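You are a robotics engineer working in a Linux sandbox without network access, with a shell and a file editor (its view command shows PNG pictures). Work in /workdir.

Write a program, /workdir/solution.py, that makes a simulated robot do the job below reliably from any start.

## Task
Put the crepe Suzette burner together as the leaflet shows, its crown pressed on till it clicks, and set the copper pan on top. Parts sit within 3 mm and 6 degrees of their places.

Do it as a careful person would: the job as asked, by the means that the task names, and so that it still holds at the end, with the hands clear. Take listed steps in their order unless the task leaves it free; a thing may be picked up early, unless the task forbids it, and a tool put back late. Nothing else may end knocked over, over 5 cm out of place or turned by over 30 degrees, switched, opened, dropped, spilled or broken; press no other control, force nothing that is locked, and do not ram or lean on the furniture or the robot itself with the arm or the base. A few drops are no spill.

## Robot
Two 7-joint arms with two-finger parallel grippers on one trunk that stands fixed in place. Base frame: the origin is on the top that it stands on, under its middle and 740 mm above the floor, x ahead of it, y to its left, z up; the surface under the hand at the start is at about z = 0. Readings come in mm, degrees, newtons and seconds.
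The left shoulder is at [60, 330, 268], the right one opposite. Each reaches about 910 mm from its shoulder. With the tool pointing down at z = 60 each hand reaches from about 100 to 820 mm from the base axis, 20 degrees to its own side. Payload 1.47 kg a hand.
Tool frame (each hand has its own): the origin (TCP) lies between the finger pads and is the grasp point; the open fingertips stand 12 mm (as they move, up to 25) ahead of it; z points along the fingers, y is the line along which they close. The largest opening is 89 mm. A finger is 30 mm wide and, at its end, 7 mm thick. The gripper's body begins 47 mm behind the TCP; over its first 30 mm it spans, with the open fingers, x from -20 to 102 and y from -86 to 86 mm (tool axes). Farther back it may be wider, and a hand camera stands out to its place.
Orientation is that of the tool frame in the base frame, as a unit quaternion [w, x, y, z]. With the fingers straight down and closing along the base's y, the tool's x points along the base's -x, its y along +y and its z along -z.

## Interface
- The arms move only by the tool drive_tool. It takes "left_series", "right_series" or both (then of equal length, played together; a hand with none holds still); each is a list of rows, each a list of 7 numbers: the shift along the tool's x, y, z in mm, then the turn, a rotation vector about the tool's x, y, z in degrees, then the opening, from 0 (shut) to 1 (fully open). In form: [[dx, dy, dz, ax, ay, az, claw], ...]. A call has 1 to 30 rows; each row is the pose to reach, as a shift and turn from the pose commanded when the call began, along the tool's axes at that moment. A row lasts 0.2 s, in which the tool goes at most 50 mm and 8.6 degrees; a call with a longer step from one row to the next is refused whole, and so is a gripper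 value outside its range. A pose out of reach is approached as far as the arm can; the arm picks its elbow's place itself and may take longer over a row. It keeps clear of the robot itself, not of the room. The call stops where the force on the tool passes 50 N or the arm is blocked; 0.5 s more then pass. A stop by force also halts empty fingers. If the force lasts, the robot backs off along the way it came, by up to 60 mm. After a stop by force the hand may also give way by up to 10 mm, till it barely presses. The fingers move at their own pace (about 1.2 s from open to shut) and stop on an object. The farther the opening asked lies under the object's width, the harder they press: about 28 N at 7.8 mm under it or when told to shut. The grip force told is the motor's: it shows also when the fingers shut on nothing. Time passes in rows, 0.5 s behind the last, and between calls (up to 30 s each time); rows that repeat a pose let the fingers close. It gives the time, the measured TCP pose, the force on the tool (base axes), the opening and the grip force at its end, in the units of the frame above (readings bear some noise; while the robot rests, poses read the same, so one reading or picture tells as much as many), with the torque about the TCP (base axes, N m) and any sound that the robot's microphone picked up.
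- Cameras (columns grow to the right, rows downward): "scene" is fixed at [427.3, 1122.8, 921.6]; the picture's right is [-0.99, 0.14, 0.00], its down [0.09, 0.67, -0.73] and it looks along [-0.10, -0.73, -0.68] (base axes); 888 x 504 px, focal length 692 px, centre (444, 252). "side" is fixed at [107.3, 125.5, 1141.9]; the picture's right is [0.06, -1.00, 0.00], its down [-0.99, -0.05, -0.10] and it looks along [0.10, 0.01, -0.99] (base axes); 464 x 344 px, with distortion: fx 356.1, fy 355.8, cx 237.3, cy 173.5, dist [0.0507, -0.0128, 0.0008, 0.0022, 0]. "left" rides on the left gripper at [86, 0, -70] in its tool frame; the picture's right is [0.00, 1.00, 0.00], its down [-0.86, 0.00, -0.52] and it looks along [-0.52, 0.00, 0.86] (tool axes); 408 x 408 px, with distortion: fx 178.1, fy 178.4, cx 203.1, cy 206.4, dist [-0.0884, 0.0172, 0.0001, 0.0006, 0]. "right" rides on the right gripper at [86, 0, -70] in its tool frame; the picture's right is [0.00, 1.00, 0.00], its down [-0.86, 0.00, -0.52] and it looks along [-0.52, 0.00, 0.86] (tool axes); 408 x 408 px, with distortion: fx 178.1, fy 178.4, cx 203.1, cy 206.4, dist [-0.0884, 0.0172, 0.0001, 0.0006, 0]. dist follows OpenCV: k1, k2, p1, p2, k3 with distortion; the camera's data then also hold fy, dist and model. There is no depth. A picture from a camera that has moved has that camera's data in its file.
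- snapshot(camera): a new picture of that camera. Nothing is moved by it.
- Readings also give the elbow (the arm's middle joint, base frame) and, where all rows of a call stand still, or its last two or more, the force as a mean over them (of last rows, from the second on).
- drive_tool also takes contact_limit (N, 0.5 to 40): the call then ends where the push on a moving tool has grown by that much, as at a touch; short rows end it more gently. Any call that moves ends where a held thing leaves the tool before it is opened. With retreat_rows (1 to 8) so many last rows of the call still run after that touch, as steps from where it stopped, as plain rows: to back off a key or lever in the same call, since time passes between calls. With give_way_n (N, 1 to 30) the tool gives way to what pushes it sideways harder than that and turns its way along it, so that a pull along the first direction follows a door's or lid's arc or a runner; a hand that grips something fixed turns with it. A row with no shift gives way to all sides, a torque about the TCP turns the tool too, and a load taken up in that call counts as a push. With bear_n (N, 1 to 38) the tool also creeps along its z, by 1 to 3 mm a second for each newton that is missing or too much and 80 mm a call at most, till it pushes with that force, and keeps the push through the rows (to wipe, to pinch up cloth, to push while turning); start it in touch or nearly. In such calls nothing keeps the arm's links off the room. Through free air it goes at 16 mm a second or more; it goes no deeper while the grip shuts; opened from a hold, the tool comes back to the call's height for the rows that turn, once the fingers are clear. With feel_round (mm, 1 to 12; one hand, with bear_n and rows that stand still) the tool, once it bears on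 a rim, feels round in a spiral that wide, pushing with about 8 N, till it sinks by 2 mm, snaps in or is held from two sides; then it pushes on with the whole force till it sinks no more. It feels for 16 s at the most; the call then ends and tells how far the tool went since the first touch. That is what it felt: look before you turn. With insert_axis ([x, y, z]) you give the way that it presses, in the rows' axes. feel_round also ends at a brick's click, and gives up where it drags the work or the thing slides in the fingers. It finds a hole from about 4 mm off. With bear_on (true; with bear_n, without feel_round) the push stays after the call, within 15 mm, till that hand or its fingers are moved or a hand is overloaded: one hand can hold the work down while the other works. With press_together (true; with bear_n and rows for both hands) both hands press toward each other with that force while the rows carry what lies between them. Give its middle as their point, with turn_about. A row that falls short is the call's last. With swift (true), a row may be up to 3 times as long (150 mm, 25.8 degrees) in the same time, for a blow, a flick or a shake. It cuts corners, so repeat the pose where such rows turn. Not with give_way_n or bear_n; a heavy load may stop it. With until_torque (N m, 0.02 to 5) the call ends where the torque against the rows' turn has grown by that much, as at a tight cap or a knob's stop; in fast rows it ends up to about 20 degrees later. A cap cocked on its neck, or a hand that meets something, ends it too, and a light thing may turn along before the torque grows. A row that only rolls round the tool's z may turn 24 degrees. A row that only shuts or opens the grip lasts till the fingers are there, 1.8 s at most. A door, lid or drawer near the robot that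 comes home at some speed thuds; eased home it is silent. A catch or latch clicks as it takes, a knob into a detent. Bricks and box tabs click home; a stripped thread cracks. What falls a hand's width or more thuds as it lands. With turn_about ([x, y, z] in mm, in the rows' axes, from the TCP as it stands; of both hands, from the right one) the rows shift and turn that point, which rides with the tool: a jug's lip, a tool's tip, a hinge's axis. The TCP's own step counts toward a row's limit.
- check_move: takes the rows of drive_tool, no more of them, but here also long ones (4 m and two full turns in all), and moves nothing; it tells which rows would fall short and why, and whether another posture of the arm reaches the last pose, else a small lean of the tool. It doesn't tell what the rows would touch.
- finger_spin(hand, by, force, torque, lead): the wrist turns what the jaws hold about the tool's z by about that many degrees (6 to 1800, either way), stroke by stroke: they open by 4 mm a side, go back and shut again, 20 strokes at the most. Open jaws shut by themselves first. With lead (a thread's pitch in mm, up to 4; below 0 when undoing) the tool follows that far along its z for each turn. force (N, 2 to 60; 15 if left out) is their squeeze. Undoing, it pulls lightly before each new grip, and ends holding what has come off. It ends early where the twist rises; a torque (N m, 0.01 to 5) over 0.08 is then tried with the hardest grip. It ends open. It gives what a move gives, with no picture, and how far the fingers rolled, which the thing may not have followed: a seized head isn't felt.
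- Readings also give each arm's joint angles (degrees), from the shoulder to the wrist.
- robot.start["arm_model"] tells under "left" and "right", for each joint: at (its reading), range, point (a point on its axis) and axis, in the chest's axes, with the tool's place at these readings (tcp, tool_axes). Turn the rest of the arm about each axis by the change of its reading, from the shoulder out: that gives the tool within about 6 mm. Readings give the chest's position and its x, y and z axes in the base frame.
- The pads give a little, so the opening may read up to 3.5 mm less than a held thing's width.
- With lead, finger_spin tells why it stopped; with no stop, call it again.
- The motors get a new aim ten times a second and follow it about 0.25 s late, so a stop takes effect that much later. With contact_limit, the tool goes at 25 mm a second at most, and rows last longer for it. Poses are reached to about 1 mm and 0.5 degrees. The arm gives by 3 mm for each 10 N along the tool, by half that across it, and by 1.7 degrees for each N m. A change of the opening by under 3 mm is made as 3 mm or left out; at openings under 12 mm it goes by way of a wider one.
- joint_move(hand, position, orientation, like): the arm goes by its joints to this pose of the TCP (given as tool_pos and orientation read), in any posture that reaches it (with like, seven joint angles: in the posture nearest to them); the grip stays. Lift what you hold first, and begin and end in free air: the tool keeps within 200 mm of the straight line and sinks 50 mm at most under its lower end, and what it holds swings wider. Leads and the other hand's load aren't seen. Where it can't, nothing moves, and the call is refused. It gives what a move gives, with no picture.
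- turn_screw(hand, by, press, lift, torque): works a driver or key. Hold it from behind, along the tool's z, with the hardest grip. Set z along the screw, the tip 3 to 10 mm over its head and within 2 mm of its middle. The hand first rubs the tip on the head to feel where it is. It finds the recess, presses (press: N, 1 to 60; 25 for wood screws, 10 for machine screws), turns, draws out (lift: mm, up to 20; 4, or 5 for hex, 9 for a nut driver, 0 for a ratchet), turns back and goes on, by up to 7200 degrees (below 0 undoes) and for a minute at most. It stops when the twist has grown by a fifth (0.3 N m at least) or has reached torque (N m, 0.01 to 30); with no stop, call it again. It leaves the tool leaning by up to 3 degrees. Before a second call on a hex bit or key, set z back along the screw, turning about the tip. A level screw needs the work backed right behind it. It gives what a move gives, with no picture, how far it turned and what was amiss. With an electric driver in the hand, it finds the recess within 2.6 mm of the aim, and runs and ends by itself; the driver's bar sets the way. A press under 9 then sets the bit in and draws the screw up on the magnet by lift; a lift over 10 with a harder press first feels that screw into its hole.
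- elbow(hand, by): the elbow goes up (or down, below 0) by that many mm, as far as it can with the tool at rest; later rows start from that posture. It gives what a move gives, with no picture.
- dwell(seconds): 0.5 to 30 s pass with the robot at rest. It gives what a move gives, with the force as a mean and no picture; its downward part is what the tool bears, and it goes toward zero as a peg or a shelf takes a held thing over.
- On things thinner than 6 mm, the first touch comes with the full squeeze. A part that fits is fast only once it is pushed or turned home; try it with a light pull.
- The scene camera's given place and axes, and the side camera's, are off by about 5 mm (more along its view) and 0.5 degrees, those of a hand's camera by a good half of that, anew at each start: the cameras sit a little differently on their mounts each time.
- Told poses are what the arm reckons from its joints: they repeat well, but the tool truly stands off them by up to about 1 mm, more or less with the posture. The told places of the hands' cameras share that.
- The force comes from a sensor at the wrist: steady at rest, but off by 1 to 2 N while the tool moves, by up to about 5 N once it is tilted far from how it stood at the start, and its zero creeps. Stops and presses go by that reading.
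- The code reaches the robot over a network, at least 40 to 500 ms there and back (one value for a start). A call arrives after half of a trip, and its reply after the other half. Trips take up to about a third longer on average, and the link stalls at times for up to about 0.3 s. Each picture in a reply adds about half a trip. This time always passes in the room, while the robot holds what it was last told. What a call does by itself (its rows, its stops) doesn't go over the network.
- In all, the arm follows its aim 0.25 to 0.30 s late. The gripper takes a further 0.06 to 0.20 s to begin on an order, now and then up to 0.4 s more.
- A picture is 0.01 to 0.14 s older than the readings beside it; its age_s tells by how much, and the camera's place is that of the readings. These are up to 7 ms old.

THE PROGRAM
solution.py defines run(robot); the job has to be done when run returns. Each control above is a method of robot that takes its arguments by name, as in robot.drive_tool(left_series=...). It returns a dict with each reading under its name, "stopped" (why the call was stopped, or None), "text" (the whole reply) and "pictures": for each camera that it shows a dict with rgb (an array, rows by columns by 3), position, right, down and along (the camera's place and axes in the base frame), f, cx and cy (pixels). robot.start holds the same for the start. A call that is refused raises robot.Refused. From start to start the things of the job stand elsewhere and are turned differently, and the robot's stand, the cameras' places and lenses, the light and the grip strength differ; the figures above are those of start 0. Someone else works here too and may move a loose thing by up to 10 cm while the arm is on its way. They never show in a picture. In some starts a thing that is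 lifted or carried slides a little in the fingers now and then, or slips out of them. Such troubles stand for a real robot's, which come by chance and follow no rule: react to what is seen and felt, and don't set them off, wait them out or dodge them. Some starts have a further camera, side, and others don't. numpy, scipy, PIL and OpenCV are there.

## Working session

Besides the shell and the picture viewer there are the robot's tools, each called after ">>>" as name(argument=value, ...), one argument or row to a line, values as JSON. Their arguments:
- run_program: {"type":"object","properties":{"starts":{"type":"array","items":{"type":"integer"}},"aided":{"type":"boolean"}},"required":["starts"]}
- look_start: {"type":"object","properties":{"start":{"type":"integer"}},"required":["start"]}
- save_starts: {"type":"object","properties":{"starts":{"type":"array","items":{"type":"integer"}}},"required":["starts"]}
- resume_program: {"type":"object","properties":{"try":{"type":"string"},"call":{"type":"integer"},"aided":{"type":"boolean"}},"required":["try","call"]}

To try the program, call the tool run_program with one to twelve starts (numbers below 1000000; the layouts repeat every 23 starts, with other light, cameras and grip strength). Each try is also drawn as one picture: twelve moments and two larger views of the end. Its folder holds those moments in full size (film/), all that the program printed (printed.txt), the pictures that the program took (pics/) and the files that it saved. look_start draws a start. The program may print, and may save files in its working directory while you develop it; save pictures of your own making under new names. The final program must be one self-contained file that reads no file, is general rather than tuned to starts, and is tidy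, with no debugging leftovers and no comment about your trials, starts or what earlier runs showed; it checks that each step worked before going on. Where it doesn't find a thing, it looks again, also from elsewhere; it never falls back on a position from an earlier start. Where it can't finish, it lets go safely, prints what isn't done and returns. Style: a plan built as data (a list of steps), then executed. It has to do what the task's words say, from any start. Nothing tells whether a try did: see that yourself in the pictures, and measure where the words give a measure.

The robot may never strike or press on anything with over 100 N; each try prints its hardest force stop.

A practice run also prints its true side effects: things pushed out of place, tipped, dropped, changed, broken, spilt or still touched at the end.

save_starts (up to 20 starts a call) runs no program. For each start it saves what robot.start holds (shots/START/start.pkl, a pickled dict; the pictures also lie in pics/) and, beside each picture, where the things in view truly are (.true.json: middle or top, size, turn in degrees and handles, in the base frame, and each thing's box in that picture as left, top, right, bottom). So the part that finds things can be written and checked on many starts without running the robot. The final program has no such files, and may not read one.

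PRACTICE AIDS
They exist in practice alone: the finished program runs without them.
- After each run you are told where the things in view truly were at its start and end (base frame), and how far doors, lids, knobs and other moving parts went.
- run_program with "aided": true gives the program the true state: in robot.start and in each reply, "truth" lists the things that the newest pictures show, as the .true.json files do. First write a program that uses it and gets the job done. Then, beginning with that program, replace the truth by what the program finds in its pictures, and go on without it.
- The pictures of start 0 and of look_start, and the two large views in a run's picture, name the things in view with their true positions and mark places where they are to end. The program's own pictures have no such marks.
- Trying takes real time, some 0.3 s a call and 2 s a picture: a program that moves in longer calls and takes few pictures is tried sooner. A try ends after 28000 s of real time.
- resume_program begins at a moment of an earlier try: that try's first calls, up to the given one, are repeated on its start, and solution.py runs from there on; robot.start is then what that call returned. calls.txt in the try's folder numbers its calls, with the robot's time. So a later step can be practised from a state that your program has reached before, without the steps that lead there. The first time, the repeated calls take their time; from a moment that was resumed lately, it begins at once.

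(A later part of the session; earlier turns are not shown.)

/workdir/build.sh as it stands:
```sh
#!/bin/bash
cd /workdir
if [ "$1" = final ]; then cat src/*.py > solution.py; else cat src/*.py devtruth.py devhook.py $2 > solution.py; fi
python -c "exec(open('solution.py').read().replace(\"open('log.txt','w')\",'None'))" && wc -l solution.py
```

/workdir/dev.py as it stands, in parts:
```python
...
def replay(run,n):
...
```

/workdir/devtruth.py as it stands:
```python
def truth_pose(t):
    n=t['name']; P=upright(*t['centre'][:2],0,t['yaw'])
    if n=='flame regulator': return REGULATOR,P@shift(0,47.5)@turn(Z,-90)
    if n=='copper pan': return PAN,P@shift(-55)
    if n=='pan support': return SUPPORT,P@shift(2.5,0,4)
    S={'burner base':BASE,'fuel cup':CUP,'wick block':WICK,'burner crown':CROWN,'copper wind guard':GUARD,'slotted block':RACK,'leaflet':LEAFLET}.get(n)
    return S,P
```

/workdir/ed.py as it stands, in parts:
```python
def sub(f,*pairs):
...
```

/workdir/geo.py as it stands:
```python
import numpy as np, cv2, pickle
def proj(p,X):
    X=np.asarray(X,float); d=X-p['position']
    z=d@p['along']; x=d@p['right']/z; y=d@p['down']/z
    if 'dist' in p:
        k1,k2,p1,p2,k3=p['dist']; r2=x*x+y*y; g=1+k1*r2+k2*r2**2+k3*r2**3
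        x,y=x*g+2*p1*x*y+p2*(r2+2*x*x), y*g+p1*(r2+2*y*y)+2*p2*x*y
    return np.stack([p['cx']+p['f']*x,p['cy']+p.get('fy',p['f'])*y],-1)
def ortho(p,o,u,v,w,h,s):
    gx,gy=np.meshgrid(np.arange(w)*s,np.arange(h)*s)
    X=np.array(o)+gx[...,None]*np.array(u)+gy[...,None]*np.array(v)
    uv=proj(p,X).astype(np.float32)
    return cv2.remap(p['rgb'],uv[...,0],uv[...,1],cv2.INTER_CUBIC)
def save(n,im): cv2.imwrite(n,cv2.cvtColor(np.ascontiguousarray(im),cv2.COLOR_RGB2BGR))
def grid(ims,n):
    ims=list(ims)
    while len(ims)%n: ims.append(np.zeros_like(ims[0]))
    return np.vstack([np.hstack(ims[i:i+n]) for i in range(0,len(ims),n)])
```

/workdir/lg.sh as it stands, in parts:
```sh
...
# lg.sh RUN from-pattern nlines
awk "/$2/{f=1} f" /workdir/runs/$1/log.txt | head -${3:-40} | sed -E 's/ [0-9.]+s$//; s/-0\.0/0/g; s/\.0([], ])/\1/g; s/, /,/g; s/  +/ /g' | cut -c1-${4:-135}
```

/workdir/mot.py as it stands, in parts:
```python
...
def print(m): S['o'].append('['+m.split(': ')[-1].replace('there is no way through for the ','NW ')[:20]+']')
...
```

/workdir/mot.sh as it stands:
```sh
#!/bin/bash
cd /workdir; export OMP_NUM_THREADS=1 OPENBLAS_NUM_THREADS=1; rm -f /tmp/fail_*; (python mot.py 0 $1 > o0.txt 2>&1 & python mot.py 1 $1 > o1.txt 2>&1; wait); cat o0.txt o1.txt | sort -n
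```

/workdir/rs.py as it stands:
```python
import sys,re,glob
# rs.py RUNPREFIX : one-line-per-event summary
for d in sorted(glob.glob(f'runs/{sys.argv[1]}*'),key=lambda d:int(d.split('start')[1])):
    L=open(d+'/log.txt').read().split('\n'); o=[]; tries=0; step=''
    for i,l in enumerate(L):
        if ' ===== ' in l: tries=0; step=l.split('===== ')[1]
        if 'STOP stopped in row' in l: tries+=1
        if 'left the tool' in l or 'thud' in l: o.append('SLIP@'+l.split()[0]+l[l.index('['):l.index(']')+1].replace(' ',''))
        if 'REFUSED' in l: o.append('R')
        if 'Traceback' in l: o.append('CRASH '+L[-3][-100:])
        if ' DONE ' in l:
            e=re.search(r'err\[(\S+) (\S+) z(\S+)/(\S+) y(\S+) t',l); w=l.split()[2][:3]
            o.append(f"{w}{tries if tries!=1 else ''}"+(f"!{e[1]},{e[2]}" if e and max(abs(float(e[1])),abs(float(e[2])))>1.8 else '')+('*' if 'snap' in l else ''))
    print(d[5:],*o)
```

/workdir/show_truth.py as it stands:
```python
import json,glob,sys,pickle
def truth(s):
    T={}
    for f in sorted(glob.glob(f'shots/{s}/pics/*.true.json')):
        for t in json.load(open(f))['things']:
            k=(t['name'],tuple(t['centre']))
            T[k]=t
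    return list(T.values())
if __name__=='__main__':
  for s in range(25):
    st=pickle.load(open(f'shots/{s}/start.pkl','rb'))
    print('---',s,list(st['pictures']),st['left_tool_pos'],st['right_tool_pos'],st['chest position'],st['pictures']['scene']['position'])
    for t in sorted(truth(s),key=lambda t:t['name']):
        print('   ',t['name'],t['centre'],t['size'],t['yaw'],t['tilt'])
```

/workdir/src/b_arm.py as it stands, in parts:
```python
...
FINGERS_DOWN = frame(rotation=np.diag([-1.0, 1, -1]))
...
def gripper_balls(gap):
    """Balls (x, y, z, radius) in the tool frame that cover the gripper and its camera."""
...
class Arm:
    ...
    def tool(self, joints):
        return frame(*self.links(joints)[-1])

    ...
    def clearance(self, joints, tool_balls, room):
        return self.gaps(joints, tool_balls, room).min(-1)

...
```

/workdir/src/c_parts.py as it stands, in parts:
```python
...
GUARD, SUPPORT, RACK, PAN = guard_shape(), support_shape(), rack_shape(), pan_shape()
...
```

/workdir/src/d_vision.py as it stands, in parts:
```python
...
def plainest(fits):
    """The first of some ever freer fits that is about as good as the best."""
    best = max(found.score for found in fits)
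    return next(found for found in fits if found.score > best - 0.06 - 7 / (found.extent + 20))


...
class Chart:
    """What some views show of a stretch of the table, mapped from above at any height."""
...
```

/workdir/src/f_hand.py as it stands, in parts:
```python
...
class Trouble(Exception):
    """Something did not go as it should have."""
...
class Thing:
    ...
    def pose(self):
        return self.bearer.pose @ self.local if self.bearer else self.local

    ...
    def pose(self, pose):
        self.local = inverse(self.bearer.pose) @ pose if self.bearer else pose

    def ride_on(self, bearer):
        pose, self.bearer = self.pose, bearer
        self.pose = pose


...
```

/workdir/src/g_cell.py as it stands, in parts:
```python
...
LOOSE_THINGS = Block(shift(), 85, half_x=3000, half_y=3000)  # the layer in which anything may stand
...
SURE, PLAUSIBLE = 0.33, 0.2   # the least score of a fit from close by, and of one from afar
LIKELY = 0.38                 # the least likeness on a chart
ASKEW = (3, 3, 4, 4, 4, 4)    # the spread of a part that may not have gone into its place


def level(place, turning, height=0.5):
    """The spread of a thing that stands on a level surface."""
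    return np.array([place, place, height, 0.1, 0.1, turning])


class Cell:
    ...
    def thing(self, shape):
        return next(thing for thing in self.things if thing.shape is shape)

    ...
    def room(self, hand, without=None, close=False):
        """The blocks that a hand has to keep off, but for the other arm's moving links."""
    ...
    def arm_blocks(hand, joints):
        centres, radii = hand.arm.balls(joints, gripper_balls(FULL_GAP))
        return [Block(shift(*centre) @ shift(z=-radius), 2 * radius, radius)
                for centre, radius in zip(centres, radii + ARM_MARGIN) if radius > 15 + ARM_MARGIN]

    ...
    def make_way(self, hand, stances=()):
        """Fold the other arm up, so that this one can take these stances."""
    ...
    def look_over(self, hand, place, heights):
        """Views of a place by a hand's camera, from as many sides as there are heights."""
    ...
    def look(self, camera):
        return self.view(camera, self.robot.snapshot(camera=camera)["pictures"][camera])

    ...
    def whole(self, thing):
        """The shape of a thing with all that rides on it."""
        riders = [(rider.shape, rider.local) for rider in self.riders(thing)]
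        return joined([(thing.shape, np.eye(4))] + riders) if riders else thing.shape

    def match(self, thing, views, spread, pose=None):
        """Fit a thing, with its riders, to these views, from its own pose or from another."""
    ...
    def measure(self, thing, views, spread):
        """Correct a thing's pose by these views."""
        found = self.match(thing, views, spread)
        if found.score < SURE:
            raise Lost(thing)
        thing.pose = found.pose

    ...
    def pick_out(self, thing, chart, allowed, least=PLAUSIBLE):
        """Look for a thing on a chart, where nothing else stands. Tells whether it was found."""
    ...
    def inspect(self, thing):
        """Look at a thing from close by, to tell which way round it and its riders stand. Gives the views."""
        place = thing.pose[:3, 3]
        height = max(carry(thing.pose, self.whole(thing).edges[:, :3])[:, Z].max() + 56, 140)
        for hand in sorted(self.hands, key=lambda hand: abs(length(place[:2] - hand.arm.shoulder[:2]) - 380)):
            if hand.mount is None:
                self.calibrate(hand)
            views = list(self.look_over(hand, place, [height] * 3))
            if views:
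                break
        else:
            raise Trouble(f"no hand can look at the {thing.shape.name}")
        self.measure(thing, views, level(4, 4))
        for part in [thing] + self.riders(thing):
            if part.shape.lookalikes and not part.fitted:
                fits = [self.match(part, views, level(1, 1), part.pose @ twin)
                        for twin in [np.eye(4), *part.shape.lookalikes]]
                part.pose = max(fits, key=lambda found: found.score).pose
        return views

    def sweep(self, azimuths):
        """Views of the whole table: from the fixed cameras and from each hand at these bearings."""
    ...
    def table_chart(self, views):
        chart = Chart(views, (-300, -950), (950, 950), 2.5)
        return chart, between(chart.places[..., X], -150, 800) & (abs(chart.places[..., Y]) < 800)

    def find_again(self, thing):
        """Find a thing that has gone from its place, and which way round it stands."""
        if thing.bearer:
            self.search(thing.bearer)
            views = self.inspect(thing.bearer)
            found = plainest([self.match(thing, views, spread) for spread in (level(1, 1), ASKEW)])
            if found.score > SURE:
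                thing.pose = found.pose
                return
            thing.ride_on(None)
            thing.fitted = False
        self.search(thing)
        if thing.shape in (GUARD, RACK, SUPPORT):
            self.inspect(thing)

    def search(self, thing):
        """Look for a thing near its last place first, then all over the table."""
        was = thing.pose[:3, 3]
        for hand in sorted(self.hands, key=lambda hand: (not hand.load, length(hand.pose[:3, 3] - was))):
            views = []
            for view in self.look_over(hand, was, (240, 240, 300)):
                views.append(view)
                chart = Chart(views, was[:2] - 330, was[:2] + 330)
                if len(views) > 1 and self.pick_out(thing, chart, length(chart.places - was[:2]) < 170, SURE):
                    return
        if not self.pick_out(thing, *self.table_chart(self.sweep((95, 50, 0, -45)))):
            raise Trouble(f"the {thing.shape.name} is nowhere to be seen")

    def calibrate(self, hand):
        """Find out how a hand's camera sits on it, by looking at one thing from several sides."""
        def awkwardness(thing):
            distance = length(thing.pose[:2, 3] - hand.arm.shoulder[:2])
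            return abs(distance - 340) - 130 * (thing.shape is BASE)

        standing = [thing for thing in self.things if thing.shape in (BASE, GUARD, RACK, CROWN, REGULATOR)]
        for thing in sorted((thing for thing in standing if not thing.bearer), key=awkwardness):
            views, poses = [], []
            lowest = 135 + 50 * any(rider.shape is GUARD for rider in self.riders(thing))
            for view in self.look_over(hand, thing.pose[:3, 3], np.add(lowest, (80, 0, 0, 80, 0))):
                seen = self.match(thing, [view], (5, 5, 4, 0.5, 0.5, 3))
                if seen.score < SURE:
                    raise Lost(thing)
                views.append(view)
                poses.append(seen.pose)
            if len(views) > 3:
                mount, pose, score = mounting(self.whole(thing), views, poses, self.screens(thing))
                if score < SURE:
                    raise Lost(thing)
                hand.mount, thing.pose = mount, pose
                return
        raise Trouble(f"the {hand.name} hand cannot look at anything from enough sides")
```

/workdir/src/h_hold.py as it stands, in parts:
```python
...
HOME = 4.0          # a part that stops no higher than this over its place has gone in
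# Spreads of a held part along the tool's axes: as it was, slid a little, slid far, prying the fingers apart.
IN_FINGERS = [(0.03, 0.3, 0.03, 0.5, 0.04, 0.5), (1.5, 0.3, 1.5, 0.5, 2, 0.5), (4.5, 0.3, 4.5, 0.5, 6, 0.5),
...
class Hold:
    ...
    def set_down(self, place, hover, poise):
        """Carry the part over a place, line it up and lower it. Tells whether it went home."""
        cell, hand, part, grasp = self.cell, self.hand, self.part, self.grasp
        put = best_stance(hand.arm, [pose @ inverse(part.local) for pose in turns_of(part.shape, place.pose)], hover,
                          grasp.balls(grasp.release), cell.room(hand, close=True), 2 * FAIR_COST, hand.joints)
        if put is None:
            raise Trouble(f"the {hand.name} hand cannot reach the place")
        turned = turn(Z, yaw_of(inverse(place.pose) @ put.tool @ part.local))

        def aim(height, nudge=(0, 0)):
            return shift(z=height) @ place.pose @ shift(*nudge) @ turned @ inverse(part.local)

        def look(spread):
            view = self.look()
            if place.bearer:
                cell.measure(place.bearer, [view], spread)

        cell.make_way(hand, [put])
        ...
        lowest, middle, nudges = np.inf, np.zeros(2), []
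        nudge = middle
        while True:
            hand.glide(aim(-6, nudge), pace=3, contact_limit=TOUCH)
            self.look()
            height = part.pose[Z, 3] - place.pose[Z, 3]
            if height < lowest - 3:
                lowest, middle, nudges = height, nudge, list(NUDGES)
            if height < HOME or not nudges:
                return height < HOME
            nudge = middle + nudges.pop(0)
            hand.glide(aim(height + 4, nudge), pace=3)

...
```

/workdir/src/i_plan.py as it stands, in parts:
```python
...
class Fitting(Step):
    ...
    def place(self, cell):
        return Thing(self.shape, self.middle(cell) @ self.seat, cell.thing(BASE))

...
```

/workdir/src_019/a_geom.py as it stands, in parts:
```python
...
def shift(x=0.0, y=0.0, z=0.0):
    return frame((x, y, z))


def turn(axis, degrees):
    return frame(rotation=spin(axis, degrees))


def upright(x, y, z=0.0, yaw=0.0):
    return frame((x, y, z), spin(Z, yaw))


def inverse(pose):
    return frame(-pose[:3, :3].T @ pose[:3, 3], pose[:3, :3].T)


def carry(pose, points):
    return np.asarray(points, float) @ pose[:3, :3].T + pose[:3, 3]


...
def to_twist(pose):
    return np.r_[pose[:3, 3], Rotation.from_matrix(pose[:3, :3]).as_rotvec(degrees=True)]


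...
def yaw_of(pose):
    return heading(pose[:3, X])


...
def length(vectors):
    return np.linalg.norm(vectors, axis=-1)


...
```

```bash
cd /workdir; cat > t1.py <<'EOF'
from ed import sub
sub('g',
('''    def look_over(self, hand, place, heights):''','''            merits = {yaw'''),
'''    def look_over(self, hand, place, heights):
        """Views of a place by a hand's camera, from as many sides as there are heights."""
        def outlook(above, aside):
            return self.outlook(hand, [above @ shift(aside) @ turn(Y, tilt) @ FINGERS_DOWN for tilt in (0, 15, -15)], 12)

        self.make_way(hand)
        yaws = []
        for height in heights:
            for aside in (0.2 * height, -0.5 * height):
                options = {yaw: outlook(upright(*place[:2], height, yaw), aside) for yaw in range(0, 360, 20)}
                if any(options.values()):
                    break
''')
EOF
cat ed.py; python t1.py; grep -n "def look_over" -A24 src/g_cell.py; python mot.py 6,
```

```text
def sub(f,*pairs):
    p='/workdir/'+f if '.' in f else [k for k in __import__('glob').glob('/workdir/src/*.py') if k.split('/')[-1].startswith(f+'_')][0]
    s=open(p).read()
    for a,b in zip(pairs[::2],pairs[1::2]):
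        if isinstance(a,tuple):
            i=s.index(a[0]); j=s.index(a[1],i) if a[1] else len(s); s=s[:i]+b+s[j:]
        else:
            assert s.count(a)==1,(s.count(a),a); s=s.replace(a,b)
    open(p,'w').write(s)
143:    def look_over(self, hand, place, heights):
144-        """Views of a place by a hand's camera, from as many sides as there are heights."""
145-        def outlook(above, aside):
146-            return self.outlook(hand, [above @ shift(aside) @ turn(Y, tilt) @ FINGERS_DOWN for tilt in (0, 15, -15)], 12)
147-
148-        self.make_way(hand)
149-        yaws = []
150-        for height in heights:
151-            for aside in (0.2 * height, -0.5 * height):
152-                options = {yaw: outlook(upright(*place[:2], height, yaw), aside) for yaw in range(0, 360, 20)}
153-                if any(options.values()):
154-                    break
155-            merits = {yaw: abs(wrap(np.subtract(yaws, yaw))).min(initial=120) / 12 - found.cost
156-                      for yaw, found in options.items() if found}
157-            for yaw in sorted(merits, key=merits.get, reverse=True)[:3]:
158-                view = self.look_from(hand, options[yaw].joints)
159-                if view:
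160-                    yaws.append(yaw)
161-                    yield view
162-                    break
163-
164-    # Looking
165-
166-    def view(self, camera, picture):
167-        balls = [block.balls() for block in POLE + self.hands[0].arm.column + self.hands[1].arm.column]
6 cR4 bR2 cR6 rR3 gL1 sR3 sL16/ sL20 sR1 pR5 [NW right arm] pL7 | way6266 high0.51 lean103 x31 n127 none2 t10/55
```

```bash
cd /workdir; cat > t1.py <<'EOF'
from ed import sub
sub('g',
'''            return self.outlook(hand, [above @ shift(aside) @ turn(Y, tilt) @ FINGERS_DOWN for tilt in (0, 15, -15)], 12)
''','''            tools = [above @ shift(aside) @ turn(Y, tilt) @ FINGERS_DOWN for tilt in (0, 15, -15)]
            return self.outlook(hand, tools, 12)
''',
('''    def find_again(self, thing):''','''    def calibrate('''),
'''    def find_again(self, thing):
        """Find a thing that has gone from its place, and which way round it stands."""
        bearer, local = thing.bearer, thing.local
        if bearer:
            thing.ride_on(None)
            try:
                self.search(bearer)
                views = self.inspect(bearer)
            finally:
                thing.bearer, thing.local = bearer, local
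            found = plainest([self.match(thing, views, spread) for spread in (level(1, 1), ASKEW, FAR_ASKEW)])
            if found.score > SURE:
                thing.pose = found.pose
                return
            thing.ride_on(None)
            thing.fitted = False
        self.search(thing)
        if thing.shape in (GUARD, RACK, SUPPORT):
            self.inspect(thing)

    def search(self, thing):
        """Look for a thing at its last place first, then near it, then all over the table."""
        was = thing.pose[:3, 3]
        for hand in sorted(self.hands, key=lambda hand: (not hand.load, length(hand.pose[:3, 3] - was))):
            views = []
            for view in self.look_over(hand, was, (240, 240, 300)):
                views.append(view)
                if len(views) > 1:
                    with suppress(Lost):
                        return self.measure(thing, views, level(3, 3))
                    chart = Chart(views, was[:2] - 330, was[:2] + 330)
                    if self.pick_out(thing, chart, length(chart.places - was[:2]) < 170, SURE):
                        return
        if not self.pick_out(thing, *self.table_chart(self.sweep((95, 50, 0, -45)))):
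            raise Trouble(f"the {thing.shape.name} is nowhere to be seen")

''',
'''ASKEW = (3, 3, 4, 4, 4, 4)    # the spread of a part that may not have gone into its place
''','''ASKEW = (3, 3, 4, 4, 4, 4)    # the spread of a part that may not have gone into its place
FAR_ASKEW = (9, 9, 12, 9, 9, 9)
''',
'''        height = max(carry(thing.pose, self.whole(thing).edges[:, :3])[:, Z].max() + 56, 140)
''','''        height = max([140] + [carry(near.pose, near.shape.edges[:, :3])[:, Z].max() + 56
                              for near in self.things if length(near.pose[:2, 3] - place[:2]) < 70])
''')
sub('h',
'''            if height < HOME or not nudges:
''','''            if height < HOME or height > poise - 2 or not nudges:
''',
'''        def look(spread):
            view = self.look()
''','''        def look(spread):
            view = self.look()
            if length(to_twist(inverse(held) @ part.local)[3:]) > MOST_SWING:
                raise Trouble(f"the {part.shape.name} has swung round in the fingers")
''',
'''        turned = turn(Z, yaw_of(inverse(place.pose) @ put.tool @ part.local))
''','''        held, turned = part.local, turn(Z, yaw_of(inverse(place.pose) @ put.tool @ part.local))
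''',
'''# Spreads of a held''','''MOST_SWING = 15.0   # a part that has turned further in the fingers is set down and taken anew
# Spreads of a held''')
EOF
python t1.py; ./build.sh dev
```

```text
2058 solution.py
```

```bash
cd /workdir; cat > t1.py <<'EOF'
from ed import sub
sub('g',
'''                    with suppress(Lost):
                        return self.measure(thing, views, level(3, 3))
                    chart = Chart(views, was[:2] - 330, was[:2] + 330)
                    if self.pick_out(thing, chart, length(chart.places - was[:2]) < 170, SURE):
                        return
''','''                    chart = Chart(views, was[:2] - 330, was[:2] + 330)
                    if self.pick_out(thing, chart, length(chart.places - was[:2]) < 170, SURE):
                        return
                    with suppress(Lost):
                        self.measure(thing, views, level(3, 3))
                        return
''',
'''Look for a thing at its last place first, then near it, then all over the table.''','''Look for a thing around its last place first, then all over the table.''')
EOF
python t1.py; ./build.sh dev
```

```text
2059 solution.py
```

>>> run_program(
  starts=[1,6,9,12],
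  aided=true,
)

```text
start 1: the program ran to its end; ended at 553 s after 331 calls; force stops 0; side effects: none; picture: runs/022_start1/film.png
truly, at the start (base frame, mm): burner base middle [5.0, -162.0, 36.0], turned -77.0 degrees; fuel cup middle [136.0, 92.0, 18.0], turned 125.0 degrees; wick block middle [29.0, 226.0, 27.0], turned 169.0 degrees; flame regulator middle [316.0, -120.0, 8.0], turned -88.0 degrees; copper wind guard middle [244.0, -264.0, 42.0], turned -74.0 degrees; pan support middle [246.0, 141.0, 29.0], turned -126.0 degrees; pan support middle [283.0, 115.0, 29.0], turned -126.0 degrees; pan support middle [319.0, 88.0, 29.0], turned -126.0 degrees; copper pan middle [376.0, -622.0, 22.0], turned -128.0 degrees; burner crown middle [154.0, 212.0, 7.0], turned 148.0 degrees; leaflet middle [572.0, -154.0, 133.0], turned -90.0 degrees; can of fruit middle [607.0, -670.0, 58.0], turned -96.0 degrees; slotted block middle [281.0, 113.0, 8.0], turned -126.0 degrees
truly, at the end (base frame, mm): burner base middle [5.0, -162.0, 36.0], turned -77.0 degrees; wick block middle [4.0, -161.0, 55.0], turned -58.0 degrees; flame regulator middle [-42.0, -173.0, 72.0], turned -76.0 degrees; copper wind guard middle [5.0, -161.0, 58.0], turned -77.0 degrees; pan support middle [-33.0, -120.0, 95.0], turned 134.0 degrees; pan support middle [-10.0, -215.0, 95.0], turned -107.0 degrees; pan support middle [60.0, -149.0, 95.0], turned 13.0 degrees; copper pan middle [58.0, -135.0, 134.0], turned 23.0 degrees; burner crown middle [5.0, -162.0, 57.0], turned -97.0 degrees
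The burner is put together and the pan is on top.

start 6: the program ran to its end; ended at 793 s after 418 calls; force stops 0; side effects: none; picture: runs/022_start6/film.png
truly, at the start (base frame, mm): burner base middle [401.0, -54.0, 36.0], turned 85.0 degrees; fuel cup middle [110.0, 71.0, 18.0], turned -102.0 degrees; wick block middle [229.0, 90.0, 27.0], turned 136.0 degrees; flame regulator middle [356.0, 148.0, 8.0], turned 102.0 degrees; copper wind guard middle [510.0, 167.0, 42.0], turned 88.0 degrees; pan support middle [28.0, 155.0, 29.0], turned -35.0 degrees; pan support middle [54.0, 192.0, 29.0], turned -35.0 degrees; pan support middle [80.0, 229.0, 29.0], turned -35.0 degrees; copper pan middle [714.0, 11.0, 22.0], turned -101.0 degrees; burner crown middle [36.0, -209.0, 7.0], turned -106.0 degrees; leaflet middle [394.0, 359.0, 133.0], turned 4.0 degrees; slotted block middle [55.0, 191.0, 8.0], turned -35.0 degrees
truly, at the end (base frame, mm): burner base middle [401.0, -54.0, 36.0], turned 85.0 degrees; fuel cup middle [401.0, -54.0, 42.0], turned -135.0 degrees; wick block middle [402.0, -54.0, 55.0], turned 100.0 degrees; flame regulator middle [449.0, -58.0, 72.0], turned 86.0 degrees; copper wind guard middle [401.0, -55.0, 58.0], turned 85.0 degrees; pan support middle [346.0, -49.0, 95.0], turned 175.0 degrees; pan support middle [434.0, -9.0, 95.0], turned 54.0 degrees; pan support middle [425.0, -105.0, 95.0], turned -66.0 degrees; copper pan middle [408.0, 2.0, 134.0], turned 84.0 degrees; burner crown middle [401.0, -54.0, 57.0], turned -66.0 degrees; leaflet middle [394.0, 359.0, 133.0], turned 4.0 degrees
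lay the regulator on the crown: the right arm cannot go on: it found no way there; nothing moved
lay the regulator on the crown: the right arm cannot go on: it found no way there; nothing moved
set pan support 1 in its notch: the pan support is not where it was
set the pan on top: there is no way through for the right arm
The burner is put together and the pan is on top.

start 9: the program ran to its end; ended at 547 s after 329 calls; force stops 0; side effects: none; picture: runs/022_start9/film.png
truly, at the start (base frame, mm): burner base middle [403.0, -289.0, 36.0], turned 8.0 degrees; fuel cup middle [203.0, 265.0, 18.0], turned 114.0 degrees; wick block middle [163.0, 84.0, 27.0], turned 23.0 degrees; flame regulator middle [340.0, 5.0, 8.0], turned -87.0 degrees; copper wind guard middle [85.0, -178.0, 42.0], turned -167.0 degrees; pan support middle [290.0, 178.0, 29.0], turned -84.0 degrees; pan support middle [335.0, 183.0, 29.0], turned -84.0 degrees; pan support middle [380.0, 188.0, 29.0], turned -84.0 degrees; copper pan middle [204.0, -546.0, 22.0], turned -154.0 degrees; burner crown middle [28.0, 208.0, 7.0], turned -130.0 degrees; leaflet middle [623.0, -94.0, 133.0], turned -91.0 degrees; slotted block middle [335.0, 181.0, 8.0], turned -84.0 degrees; can of fruit middle [657.0, -620.0, 58.0], turned -96.0 degrees
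truly, at the end (base frame, mm): burner base middle [403.0, -289.0, 36.0], turned 8.0 degrees; fuel cup middle [403.0, -289.0, 42.0], turned 125.0 degrees; wick block middle [404.0, -289.0, 55.0], turned -41.0 degrees; flame regulator middle [410.0, -336.0, 72.0], turned 8.0 degrees; copper wind guard middle [403.0, -289.0, 58.0], turned 8.0 degrees; pan support middle [395.0, -233.0, 95.0], turned 98.0 degrees; pan support middle [456.0, -310.0, 95.0], turned -21.0 degrees; pan support middle [359.0, -323.0, 95.0], turned -141.0 degrees; copper pan middle [401.0, -345.0, 134.0], turned -94.0 degrees; burner crown middle [403.0, -289.0, 57.0], turned 147.0 degrees
The burner is put together and the pan is on top.

start 12: the program ran to its end; ended at 537 s after 322 calls; force stops 0; side effects: none; picture: runs/022_start12/film.png
truly, at the start (base frame, mm): burner base middle [240.0, 191.0, 36.0], turned 100.0 degrees; fuel cup middle [381.0, 251.0, 18.0], turned -173.0 degrees; wick block middle [208.0, 554.0, 27.0], turned -78.0 degrees; flame regulator middle [236.0, 412.0, 8.0], turned -19.0 degrees; copper wind guard middle [422.0, 93.0, 42.0], turned -82.0 degrees; pan support middle [412.0, 528.0, 29.0], turned -123.0 degrees; pan support middle [450.0, 504.0, 29.0], turned -123.0 degrees; pan support middle [488.0, 480.0, 29.0], turned -123.0 degrees; copper pan middle [333.0, -249.0, 22.0], turned 16.0 degrees; burner crown middle [364.0, 717.0, 7.0], turned 114.0 degrees; leaflet middle [656.0, 246.0, 133.0], turned -93.0 degrees
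truly, at the end (base frame, mm): burner base middle [240.0, 191.0, 36.0], turned 100.0 degrees; fuel cup middle [241.0, 190.0, 42.0], turned -162.0 degrees; wick block middle [241.0, 189.0, 55.0], turned -141.0 degrees; flame regulator middle [289.0, 198.0, 72.0], turned 100.0 degrees; copper wind guard middle [240.0, 192.0, 58.0], turned 99.0 degrees; pan support middle [261.0, 244.0, 95.0], turned 69.0 degrees; pan support middle [185.0, 183.0, 95.0], turned -171.0 degrees; pan support middle [276.0, 148.0, 95.0], turned -51.0 degrees; copper pan middle [231.0, 245.0, 134.0], turned 101.0 degrees; burner crown middle [241.0, 190.0, 57.0], turned 36.0 degrees; slotted block middle [449.0, 502.0, 8.0], turned -123.0 degrees
The burner is put together and the pan is on top.
```

```bash
cd /workdir; python rs.py 022; grep -n "REFUSED\|PRINT\|choice\|=====" runs/022_start6/log.txt | cut -c1-170 | sed -n 8,60p
```

```text
022_start1 cup blo cro* reg gua sup sup sup pan0
022_start6 cup blo!-2.2,-1.0 cro* R R R R reg gua SLIP@423[197.0,25.1,65.4] sup sup R sup2 pan
022_start9 cup5 blo cro0 reg gua sup sup sup pan
022_start12 cup blo cro* reg2 gua sup4 sup sup pan0
173:167 --- choice right cost 5.6 grasp 3 tilt 30.0
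229:209 ===== press the crown on till it clicks
230:209 ===== lay the regulator on the crown
231:209 --- choice right cost 2.65 grasp 1 tilt 15.0
235:219 REFUSED joint_move right [53.0, 23.0, 5.0, 105.0, -18.0, 43.0, -123.0] it found no way there; nothing moved
237:220 REFUSED joint_move right [53.0, 23.0, 5.0, 105.0, -18.0, 43.0, -123.0] it found no way there; nothing moved
238:220 PRINT lay the regulator on the crown: the right arm cannot go on: it found no way there; nothing moved
239:220 --- choice right cost 7.87 grasp 0 tilt 0.0
242:224 REFUSED joint_move right [51.0, 29.0, 8.0, 94.0, -0.0, 59.0, -134.0] it found no way there; nothing moved
244:226 REFUSED joint_move right [51.0, 29.0, 8.0, 94.0, -0.0, 59.0, -134.0] it found no way there; nothing moved
245:226 PRINT lay the regulator on the crown: the right arm cannot go on: it found no way there; nothing moved
246:226 --- choice left cost 9.95 grasp 52 tilt 30.0
325:312 ===== see where the wind guard has its window
334:326 ===== set the wind guard over them
335:326 --- choice left cost 0.51 grasp 51 tilt 0.0
391:367 ===== see which way the pan supports face
412:398 ===== set pan support 1 in its notch
413:398 --- choice right cost 2.75 grasp 0 tilt 0.0
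439:423 PRINT set pan support 1 in its notch: the pan support is not where it was
451:445 --- choice right cost 10.35 grasp 47 tilt 55.0
507:486 ===== set pan support 2 in its notch
508:486 --- choice left cost 15.44 grasp 4 tilt 30.0
575:552 ===== set pan support 3 in its notch
576:552 --- no choice
577:552 --- choice left cost 20.0 grasp 27 tilt 45.0
610:590 REFUSED joint_move left [96.0, 26.0, -31.0, 122.0, -72.0, 25.0, 123.0] it found no way there; nothing moved
639:612 --- choice right cost 1.7 grasp 0 tilt 0.0
700:662 ===== set the pan on top
701:662 --- choice right cost 5.25 grasp 0 tilt 39.8
750:733 PRINT set the pan on top: there is no way through for the right arm
751:733 --- choice left cost 5.06 grasp 36 tilt 39.8
811:788 ===== take the hands away
813:793 PRINT The burner is put together and the pan is on top.
```

```bash
cd /workdir; sed -n '215,250p;596,614p' runs/022_start6/log.txt | sed -E 's/ [0-9.]+s$//; s/-0\.0/0/g; s/\.0([], ])/\1/g; s/, /,/g; s/  +/ /g' | cut -c1-140; grep -n "left" runs/022_start6/calls.txt | sed -n 1,3p | cut -c1-200; awk '$1<219' runs/022_start6/log.txt | grep "joint l" | tail -1
```

```text
199 fit base v[40] s0.70 e798 d[0.1,-0.1,1.5,0.1,0,-0.1] err[-1 -0.1 z1.5/0 y0 t0.1/0]
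204 drive r [400,-52.4,79.4] F [-1,0,-2] gap 57.7 STOP stopped in row 15 (right hand): the force on the tool change HEARD snap
204 fit crown v[41] s0.83 e119 d[0,0,0,0,0,-0.1] err[-0.8 0.2 z52.0/50 y0 t0.4/0]
204 fit crown v[41] s0.84 e121 d[0,0,0.1,0,0.3,-0.2] err[-0.8 0.2 z52.1/50 y0 t0.1/0]
204 fit crown v[41] s0.83 e123 d[0.1,0,0.1,0,0.2,0.2] err[-0.9 0.2 z52.1/50 y0 t0.1/0]
204 fit crown v[41] s0.82 e118 d[0,0,0.1,0.1,0.2,1.3] err[-0.8 0.2 z52.1/50 y0 t0.1/0]
204 plain 0
204 held z 52.01 off [-0.3,0.5,-0.2,0.5,0.1,0.2]
206 drive r [400.5,-51.8,80] F [0,0,0] gap 69.7 
207 drive r [400.3,-52.4,125.4] F [0,0,0] gap 69.7 
209 drive r [400.3,-52.1,159.8] F [0,0,0] gap 69.7 
209 fit base v[42,43] s0.69 e1559 d[-0.1,0,1.3,0,0,0.3] err[-1 -0.3 z1.3/0 y0.3 t0.1/0]
209 fit crown v[42,43] s0.83 e283 d[-0.3,0.3,-1.8,0,-0.1,0] err[-0.9 0 z51.5/50 y0 t0.1/0]
209 DONE crown [0.1,-0.3,-1.8,-0.1,-0.1,0] err[-0.9 0 z51.5/50 y0 t0.1/0] snap
209 ===== press the crown on till it clicks
209 ===== lay the regulator on the crown
209 --- choice right cost 2.65 grasp 1 tilt 15.0
212 drive r [400.3,-52.1,159.6] F [0,0,0] gap 35.6 
215 joint r [348.2,1,157.7] F [0,0,0] gap 35.6 q [64,-8,-6,144,-54,37,22] dq 0.53 
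219 joint r [333.5,188.1,163.7] F [0,0,0] gap 35.6 q [61,19,9,109,-41,46,-137] dq 0.41 
219 REFUSED joint_move right [53,23,5,105,-18,43,-123] it found no way there; nothing moved
220 joint r [367.8,175.1,150.1] F [0,0,0] gap 35.6 q [56,21,8,107,-30,44,-129] dq 1.19 
220 REFUSED joint_move right [53,23,5,105,-18,43,-123] it found no way there; nothing moved
220 PRINT lay the regulator on the crown: the right arm cannot go on: it found no way there; nothing moved
220 --- choice right cost 7.87 grasp 0 tilt 0.0
222 drive r [368.1,175,150.1] F [0,0,0] gap 35.6 
224 joint r [195.9,168.3,149.8] F [0,0,0] gap 35.6 q [47,24,25,101,5,68,-119] dq 0.16 
224 REFUSED joint_move right [51,29,8,94,0,59,-134] it found no way there; nothing moved
226 joint r [277.4,176.4,135.9] F [0,0,0] gap 35.6 q [49,27,17,97,2,64,-126] dq 0.67 
226 REFUSED joint_move right [51,29,8,94,0,59,-134] it found no way there; nothing moved
226 PRINT lay the regulator on the crown: the right arm cannot go on: it found no way there; nothing moved
226 --- choice left cost 9.95 grasp 52 tilt 30.0
231 joint r [111.5,112.9,210] F [0,0,0] gap 35.6 q [41,20,35,101,13,88,-172] dq 2.21 
233 joint r [206.5,-58.4,275.6] F [0,0,0] gap 35.6 q [46,-11,17,119,-2,98,-144] dq 0.25 
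235 joint r [230.6,-91.6,504.5] F [0,0,0] gap 35.6 q [48,-13,6,81,0,125,-153] dq 2.06 
237 joint r [332.2,-331.1,435] F [0,0,0] gap 35.6 q [-2,-29,2,108,0,107,-76] dq 1.3 
577 held z 3.88 off [-0.1,0.4,0.4,0.4,-0.1,0.2]
579 drive l [88.5,223.5,92.6] F [2,0,-2] gap 7.6 
579 fit support v[103] s0.82 e17 d[0.1,0,0,0,0,0] err[-0.2 0.3 z31.1/31 y-0.1 t0.3/0]
579 fit support v[103] s0.82 e17 d[0.4,0,-0.1,-0.1,-0.2,0] err[0.1 0.1 z31.0/31 y-0.1 t0.4/0]
579 fit support v[103] s0.77 e18 d[0.6,0.3,-1,0.2,-0.9,0.2] err[0.4 0.2 z30.1/31 y0.1 t1.0/0]
579 fit support v[103] s0.77 e18 d[0.5,0.5,-1.4,0.4,-0.8,0.3] err[0.4 0.5 z29.7/31 y0.3 t1.1/0]
579 plain 0
579 held z 31.09 off [-0.1,0.5,0.4,0.4,-0.1,0.3]
582 joint l [103.4,189.1,107.5] F [1,0,-2] gap 7.6 q [79,26,-32,137,-159,-69,-7] dq 2.97 
584 joint l [150.1,124.7,77.7] F [1,0,-2] gap 7.6 q [72,38,-41,130,-137,-74,-7] dq 2.85 
585 joint l [226.9,36.9,77.6] F [0,-1,-2] gap 7.6 q [68,38,-47,137,-105,-75,10] dq 3.32 
587 joint l [190.6,-88.3,77.8] F [0,-1,-2] gap 7.6 q [79,31,-37,139,-82,-58,25] dq 0.57 
588 joint l [271.8,-160.4,107.7] F [0,-1,-2] gap 7.6 q [77,31,-36,125,-80,-49,46] dq 5.08 
590 joint l [323.3,-194.2,142.6] F [-1,-1,-1] gap 7.6 q [86,22,-36,129,-58,-24,54] dq 1.79 
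590 REFUSED joint_move left [96,26,-31,122,-72,25,123] it found no way there; nothing moved
592 joint l [324.5,-178.6,85.3] F [-1,-1,-1] gap 7.6 q [91,24,-33,125,-66,1,89] dq 1.18 
594 joint l [342.4,-160.5,77.3] F [-2,0,-1] gap 7.6 q [95,26,-29,122,-73,26,123] dq 1.59 
595 joint l [342.7,-160.2,182.6] F [-2,0,-1] gap 7.6 q [98,12,-30,123,-62,35,105] dq 1.05 
597 joint l [359.4,-33.3,227.6] F [-2,0,-2] gap 7.6 q [98,6,-29,119,-45,71,120] dq 4.23 
22 joint l [424.5, 74.4, 394.0] F [-0.0, 0.0, -0.0] gap 88.8 q [35, -5, 0, 95, 0, 90, 0] dq 0.3  
```

View /workdir/runs/022_start6/film.png

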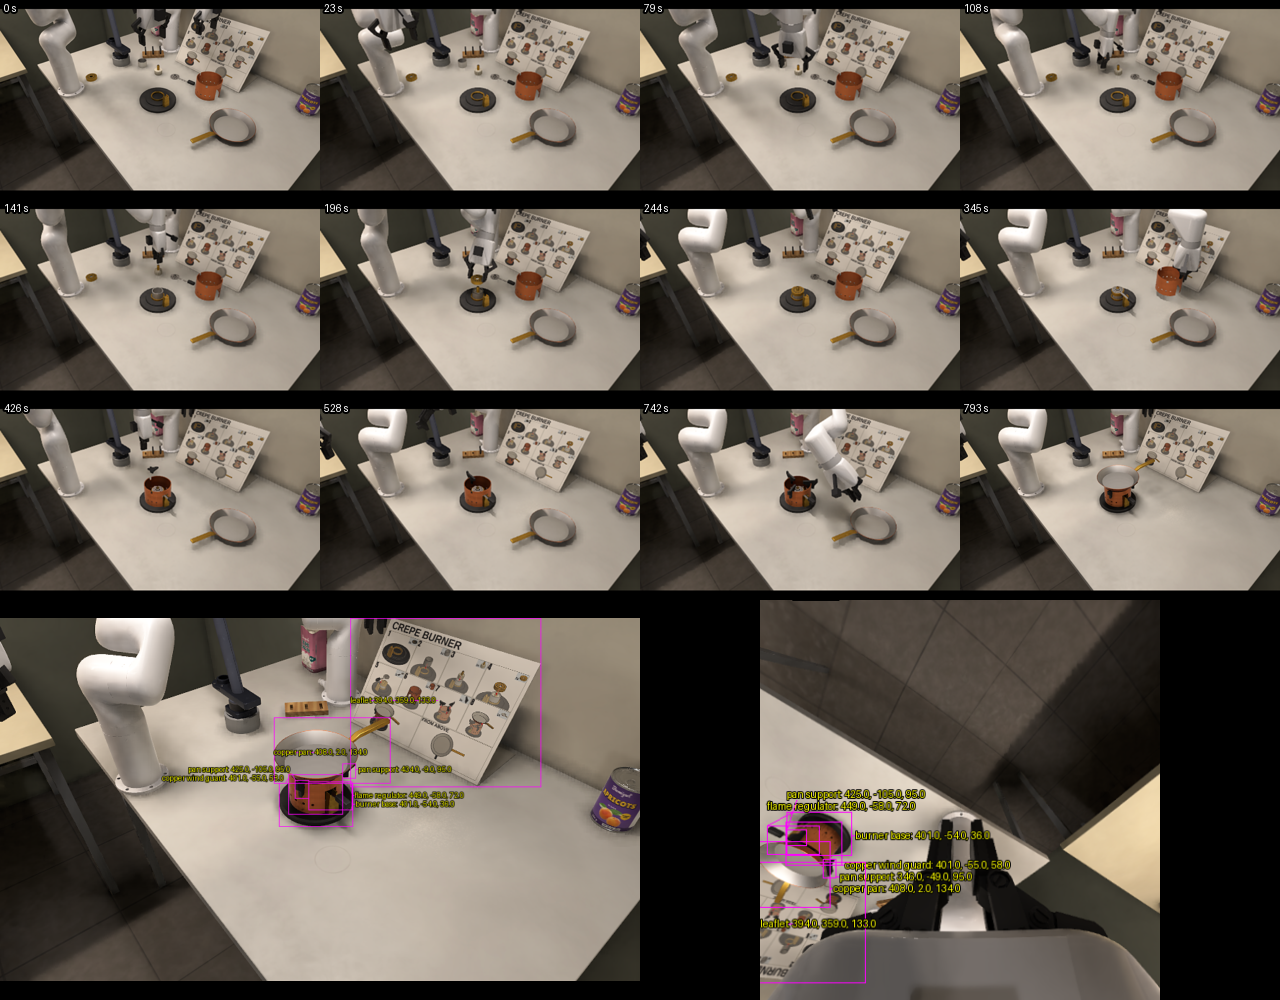

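```bash
cd /workdir; cat > t3.py <<'EOF'
from dev import *
c,v=replay('022_start6',43); l,r=c.hands
print(l.joints)
for q in ([53,23,5,105,-18,43,-123],[56,21,8,107,-30,44,-129],[51,29,8,94,0,59,-134],[49,27,17,97,2,64,-126]):
    print(r.arm.clearance(np.array(q,float),gripper_balls(36),c.arm_blocks(l,l.joints)))
for az in (10,15,20,25,30):
    R=np.array([(az,b,0,e,0,180-b-e,0) for b,e in ((-45,135),(-20,115),(-5,95),(-5,125),(-5,70),(10,70))],float)
    print(az,l.arm.clearance(R,gripper_balls(89),c.room(l)+[LOOSE_THINGS]).round(),l.arm.clearance(R,gripper_balls(89),c.arm_blocks(r,np.array([53,23,5,105,-18,43,-123.]))).round(),l.arm.tool(R)[:,2,3].round())
EOF
python t3.py
```

```text
[34.9 -4.9  0.3 95.  -0.2 90.  -0.1]
-36.583833323735504
5.7306570965536565
-44.17986453961397
-7.850329544768201
10 [-59. -29.  -9.  -9.  -9.  10.] [  9.   5.  67.  11.  85. 126.] [343. 362. 395. 213. 532. 436.]
15 [-71. -31.  -5.  -5.  -5.  20.] [  1. -19.  47.  -6.  76. 105.] [343. 362. 395. 213. 532. 436.]
20 [-83. -33.  -1.  -1.  -1.  31.] [ -5. -38.  24. -24.  75.  76.] [343. 362. 395. 213. 532. 436.]
25 [-93. -34.   4.   4.   4.  42.] [-35. -45.  -9. -35.  75.  51.] [343. 362. 395. 213. 532. 436.]
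30 [-102.  -35.    9.    9.    9.   52.] [-42. -45. -26. -39.  55.  28.] [343. 362. 395. 213. 532. 436.]
```

```bash
cd /workdir; cat > t1.py <<'EOF'
from ed import sub
sub('g',
('RESTS = np.array','ARM_MARGIN ='),
'''RESTS = np.array([(azimuth, back, 0, elbow, 0, 180 - back - elbow, 0)
                  for azimuth in (-55, -30, -80, 0, -105, 15, 35)
                  for back, elbow in ((-45, 135), (-20, 115), (-20, 135), (-5, 95), (-5, 125), (10, 70))], float)
''')
EOF
python t1.py; ./mot.sh; sed -n '735,752p' runs/022_start6/log.txt | cut -c1-150
```

```text
0 cL6 bL4 cL3 rL2 gL3 sL6 sL4 sL6 pR7 | way4020 high0.36 lean2 x138 n89 none0 t0/27
1 cL5 bL8 cL6 rL2 gL1 sL6 sR7 sR4 pR4 | way5057 high0.35 lean17 x-35 n115 none0 t2/37
2 cL8 bL3 cL1 rL8 gL1 sL3 sL4 sL3 pR5 | way3706 high0.51 lean1 x40 n72 none0 t0/25
3 cR2 bL5 cL4 rR6 gR1 sL4 sL5 sL4 pR10^/ | way6067 high0.69 lean80 x143 n82 none0 t1/26
4 cL5 bL3 cL3 rL7 gL0 sL4 sR8 sR9/ pR5 | way4833 high0.46 lean63 x166 n89 none0 t1/22
5 cL3 bL3 cL1^ rL5 gR5 sR3 sR5 sL3 pR4 | way3883 high0.38 lean2 x32 n84 none0 t2/35
6 cR4 bR2 cR6 rR3 gL1 sR3 sL16/ sL20 sR1 pR5 | way5944 high0.59 lean103 x31 n113 none0 t1/32
7 cL3 bL2 cL1 rL8 gL1 sL3 sL3 sL3 pL2 | way4507 high0.37 lean6 x115 n74 none0 t0/22
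8 cL7 bL3 cL2 rL3 gL1 sL3 sR3 sL5 pR6 | way4376 high0.34 lean2 x-0 n88 none0 t1/31
9 cR6 bR3 cL9 rR1 gL3 sR3 sR4 sR3 pR4 | way4839 high0.34 lean3 x28 n98 none0 t3/30
10 cR2 bL5 cL3 rL2 gL1 sL3 sL4^ sR5 pR3 | way3702 high0.44 lean6 x179 n71 none0 t0/27
11 cR3 bL6 cL1 rR5 gR1 sL3 sL3 sR3 pL6 | way3544 high0.46 lean5 x122 n74 none0 t1/29
12 cR3 bL5 cL3 rL9/ gR1 sL6 sL5 sL4 pR11 | way4893 high0.48 lean57 x182 n91 none0 t0/26
13 cL6^ bL2 cL6 rL1 gL0 sR6 sL7 sL6 pR6 | way5170 high0.51 lean25 x-22 n98 none0 t3/31
14 cL5 bL3 cL1 rL3 gL1 sL6 sL6 sL9 pL12 | way4303 high0.44 lean3 x108 n75 none0 t1/26
15 cR5 bR3 cL3 rL1 gR4 sL5 sL4^ sL6 pR6 | way4406 high0.43 lean2 x16 n89 none0 t1/27
16 cL4 bL5 cL1 rL4 gL1 sL3 sL3 sL4 pR5 | way3356 high0.46 lean1 x184 n70 none0 t0/25
17 cR5 bL6 cL4 rR4 gL1 sL3 sL4 sL3 pL13 | way3551 high0.49 lean3 x143 n72 none0 t0/22
18 cL3 bL2 cL1 rL5 gR1 sL3 sR4 sL7 pR7 | way3637 high0.38 lean3 x69 n82 none0 t1/29
19 cL7 bL4 cL4 rL5 gL1 sL4 sL5 sL5 pR11 | way4344 high0.45 lean5 x114 n80 none0 t1/24
20 cL7 bL4 cL1 rL3 gL1 sL3 sL4 sL3 pL13 | way3330 high0.42 lean2 x136 n64 none0 t0/24
21 cL6 bL3 cL1 rL4 gL1 sL5 sL5 sL6 pL11^/ | way4352 high0.59 lean37 x157 n72 none0 t1/25
22 cL5 bL3 cL2 rR3 gL1 sR3 sL3 sL5 pR6 | way4073 high0.43 lean3 x162 n85 none0 t0/26
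724   fit pan v[121] s0.86 e273 d[0.0, 0.1, 0.1, 0.1, 0.0, -0.2] err[-1.8 1.2 z24.7/23.0 y-0.4 t0.1/0] 0.1s
724   fit pan v[121] s0.86 e273 d[0.0, 0.1, 0.1, 0.1, 0.0, -0.0] err[-1.7 1.2 z24.7/23.0 y-0.3 t0.1/0] 0.0s
724   fit pan v[121] s0.86 e271 d[0.0, 0.1, 0.1, 0.1, 0.0, -0.1] err[-1.8 1.2 z24.7/23.0 y-0.3 t0.1/0] 0.0s
724   plain 0
724   held z 24.66 off [0.1, 2.1, 0.4, 1.4, -0.1, -0.6]
727 drive r [734.1, -13.1, 30.2] F [-0.0, 1.0, -3.0] gap 5.3 STOP stopped in row 12 (right hand): the force on the tool change 
727   fit pan v[122] s0.86 e272 d[-0.1, 0.1, 0.2, -0.1, 0.1, -0.1] err[-2.0 1.1 z1.8/-1.0 y-0.4 t0.6/0] 0.2s
727   fit pan v[122] s0.86 e273 d[0.0, 0.2, 0.3, -0.1, 0.1, 0.3] err[-1.9 1.0 z1.9/-1.0 y-0.0 t0.5/0] 0.0s
727   fit pan v[122] s0.86 e274 d[0.0, 0.2, 0.3, -0.1, 0.1, 0.1] err[-1.9 1.0 z1.9/-1.0 y-0.2 t0.5/0] 0.0s
727   fit pan v[122] s0.86 e274 d[-0.0, 0.2, 0.3, -0.1, 0.1, -0.1] err[-1.9 1.0 z1.9/-1.0 y-0.4 t0.5/0] 0.0s
727   plain 0
727   held z 1.8 off [0.1, 2.2, 0.4, 1.6, -0.1, -0.4]
730 drive r [734.4, -12.9, 30.2] F [-1.0, 0.0, -0.0] gap 12.0  
731 drive r [738.0, -34.0, 56.6] F [-1.0, 1.0, -1.0] gap 12.0  
733 drive r [737.9, -34.0, 140.6] F [-1.0, 1.0, -0.0] gap 12.0  
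733 PRINT set the pan on top: there is no way through for the right arm
733 --- choice left cost 5.06 grasp 36 tilt 39.8
736 joint r [591.8, -426.6, 343.6] F [-1.0, 1.0, -1.0] gap 12.0 q [-21, 12, 6, 85, 12, 83, -1] dq 3.05  
```

```bash
cd /workdir; ./build.sh dev
```

```text
2059 solution.py
```

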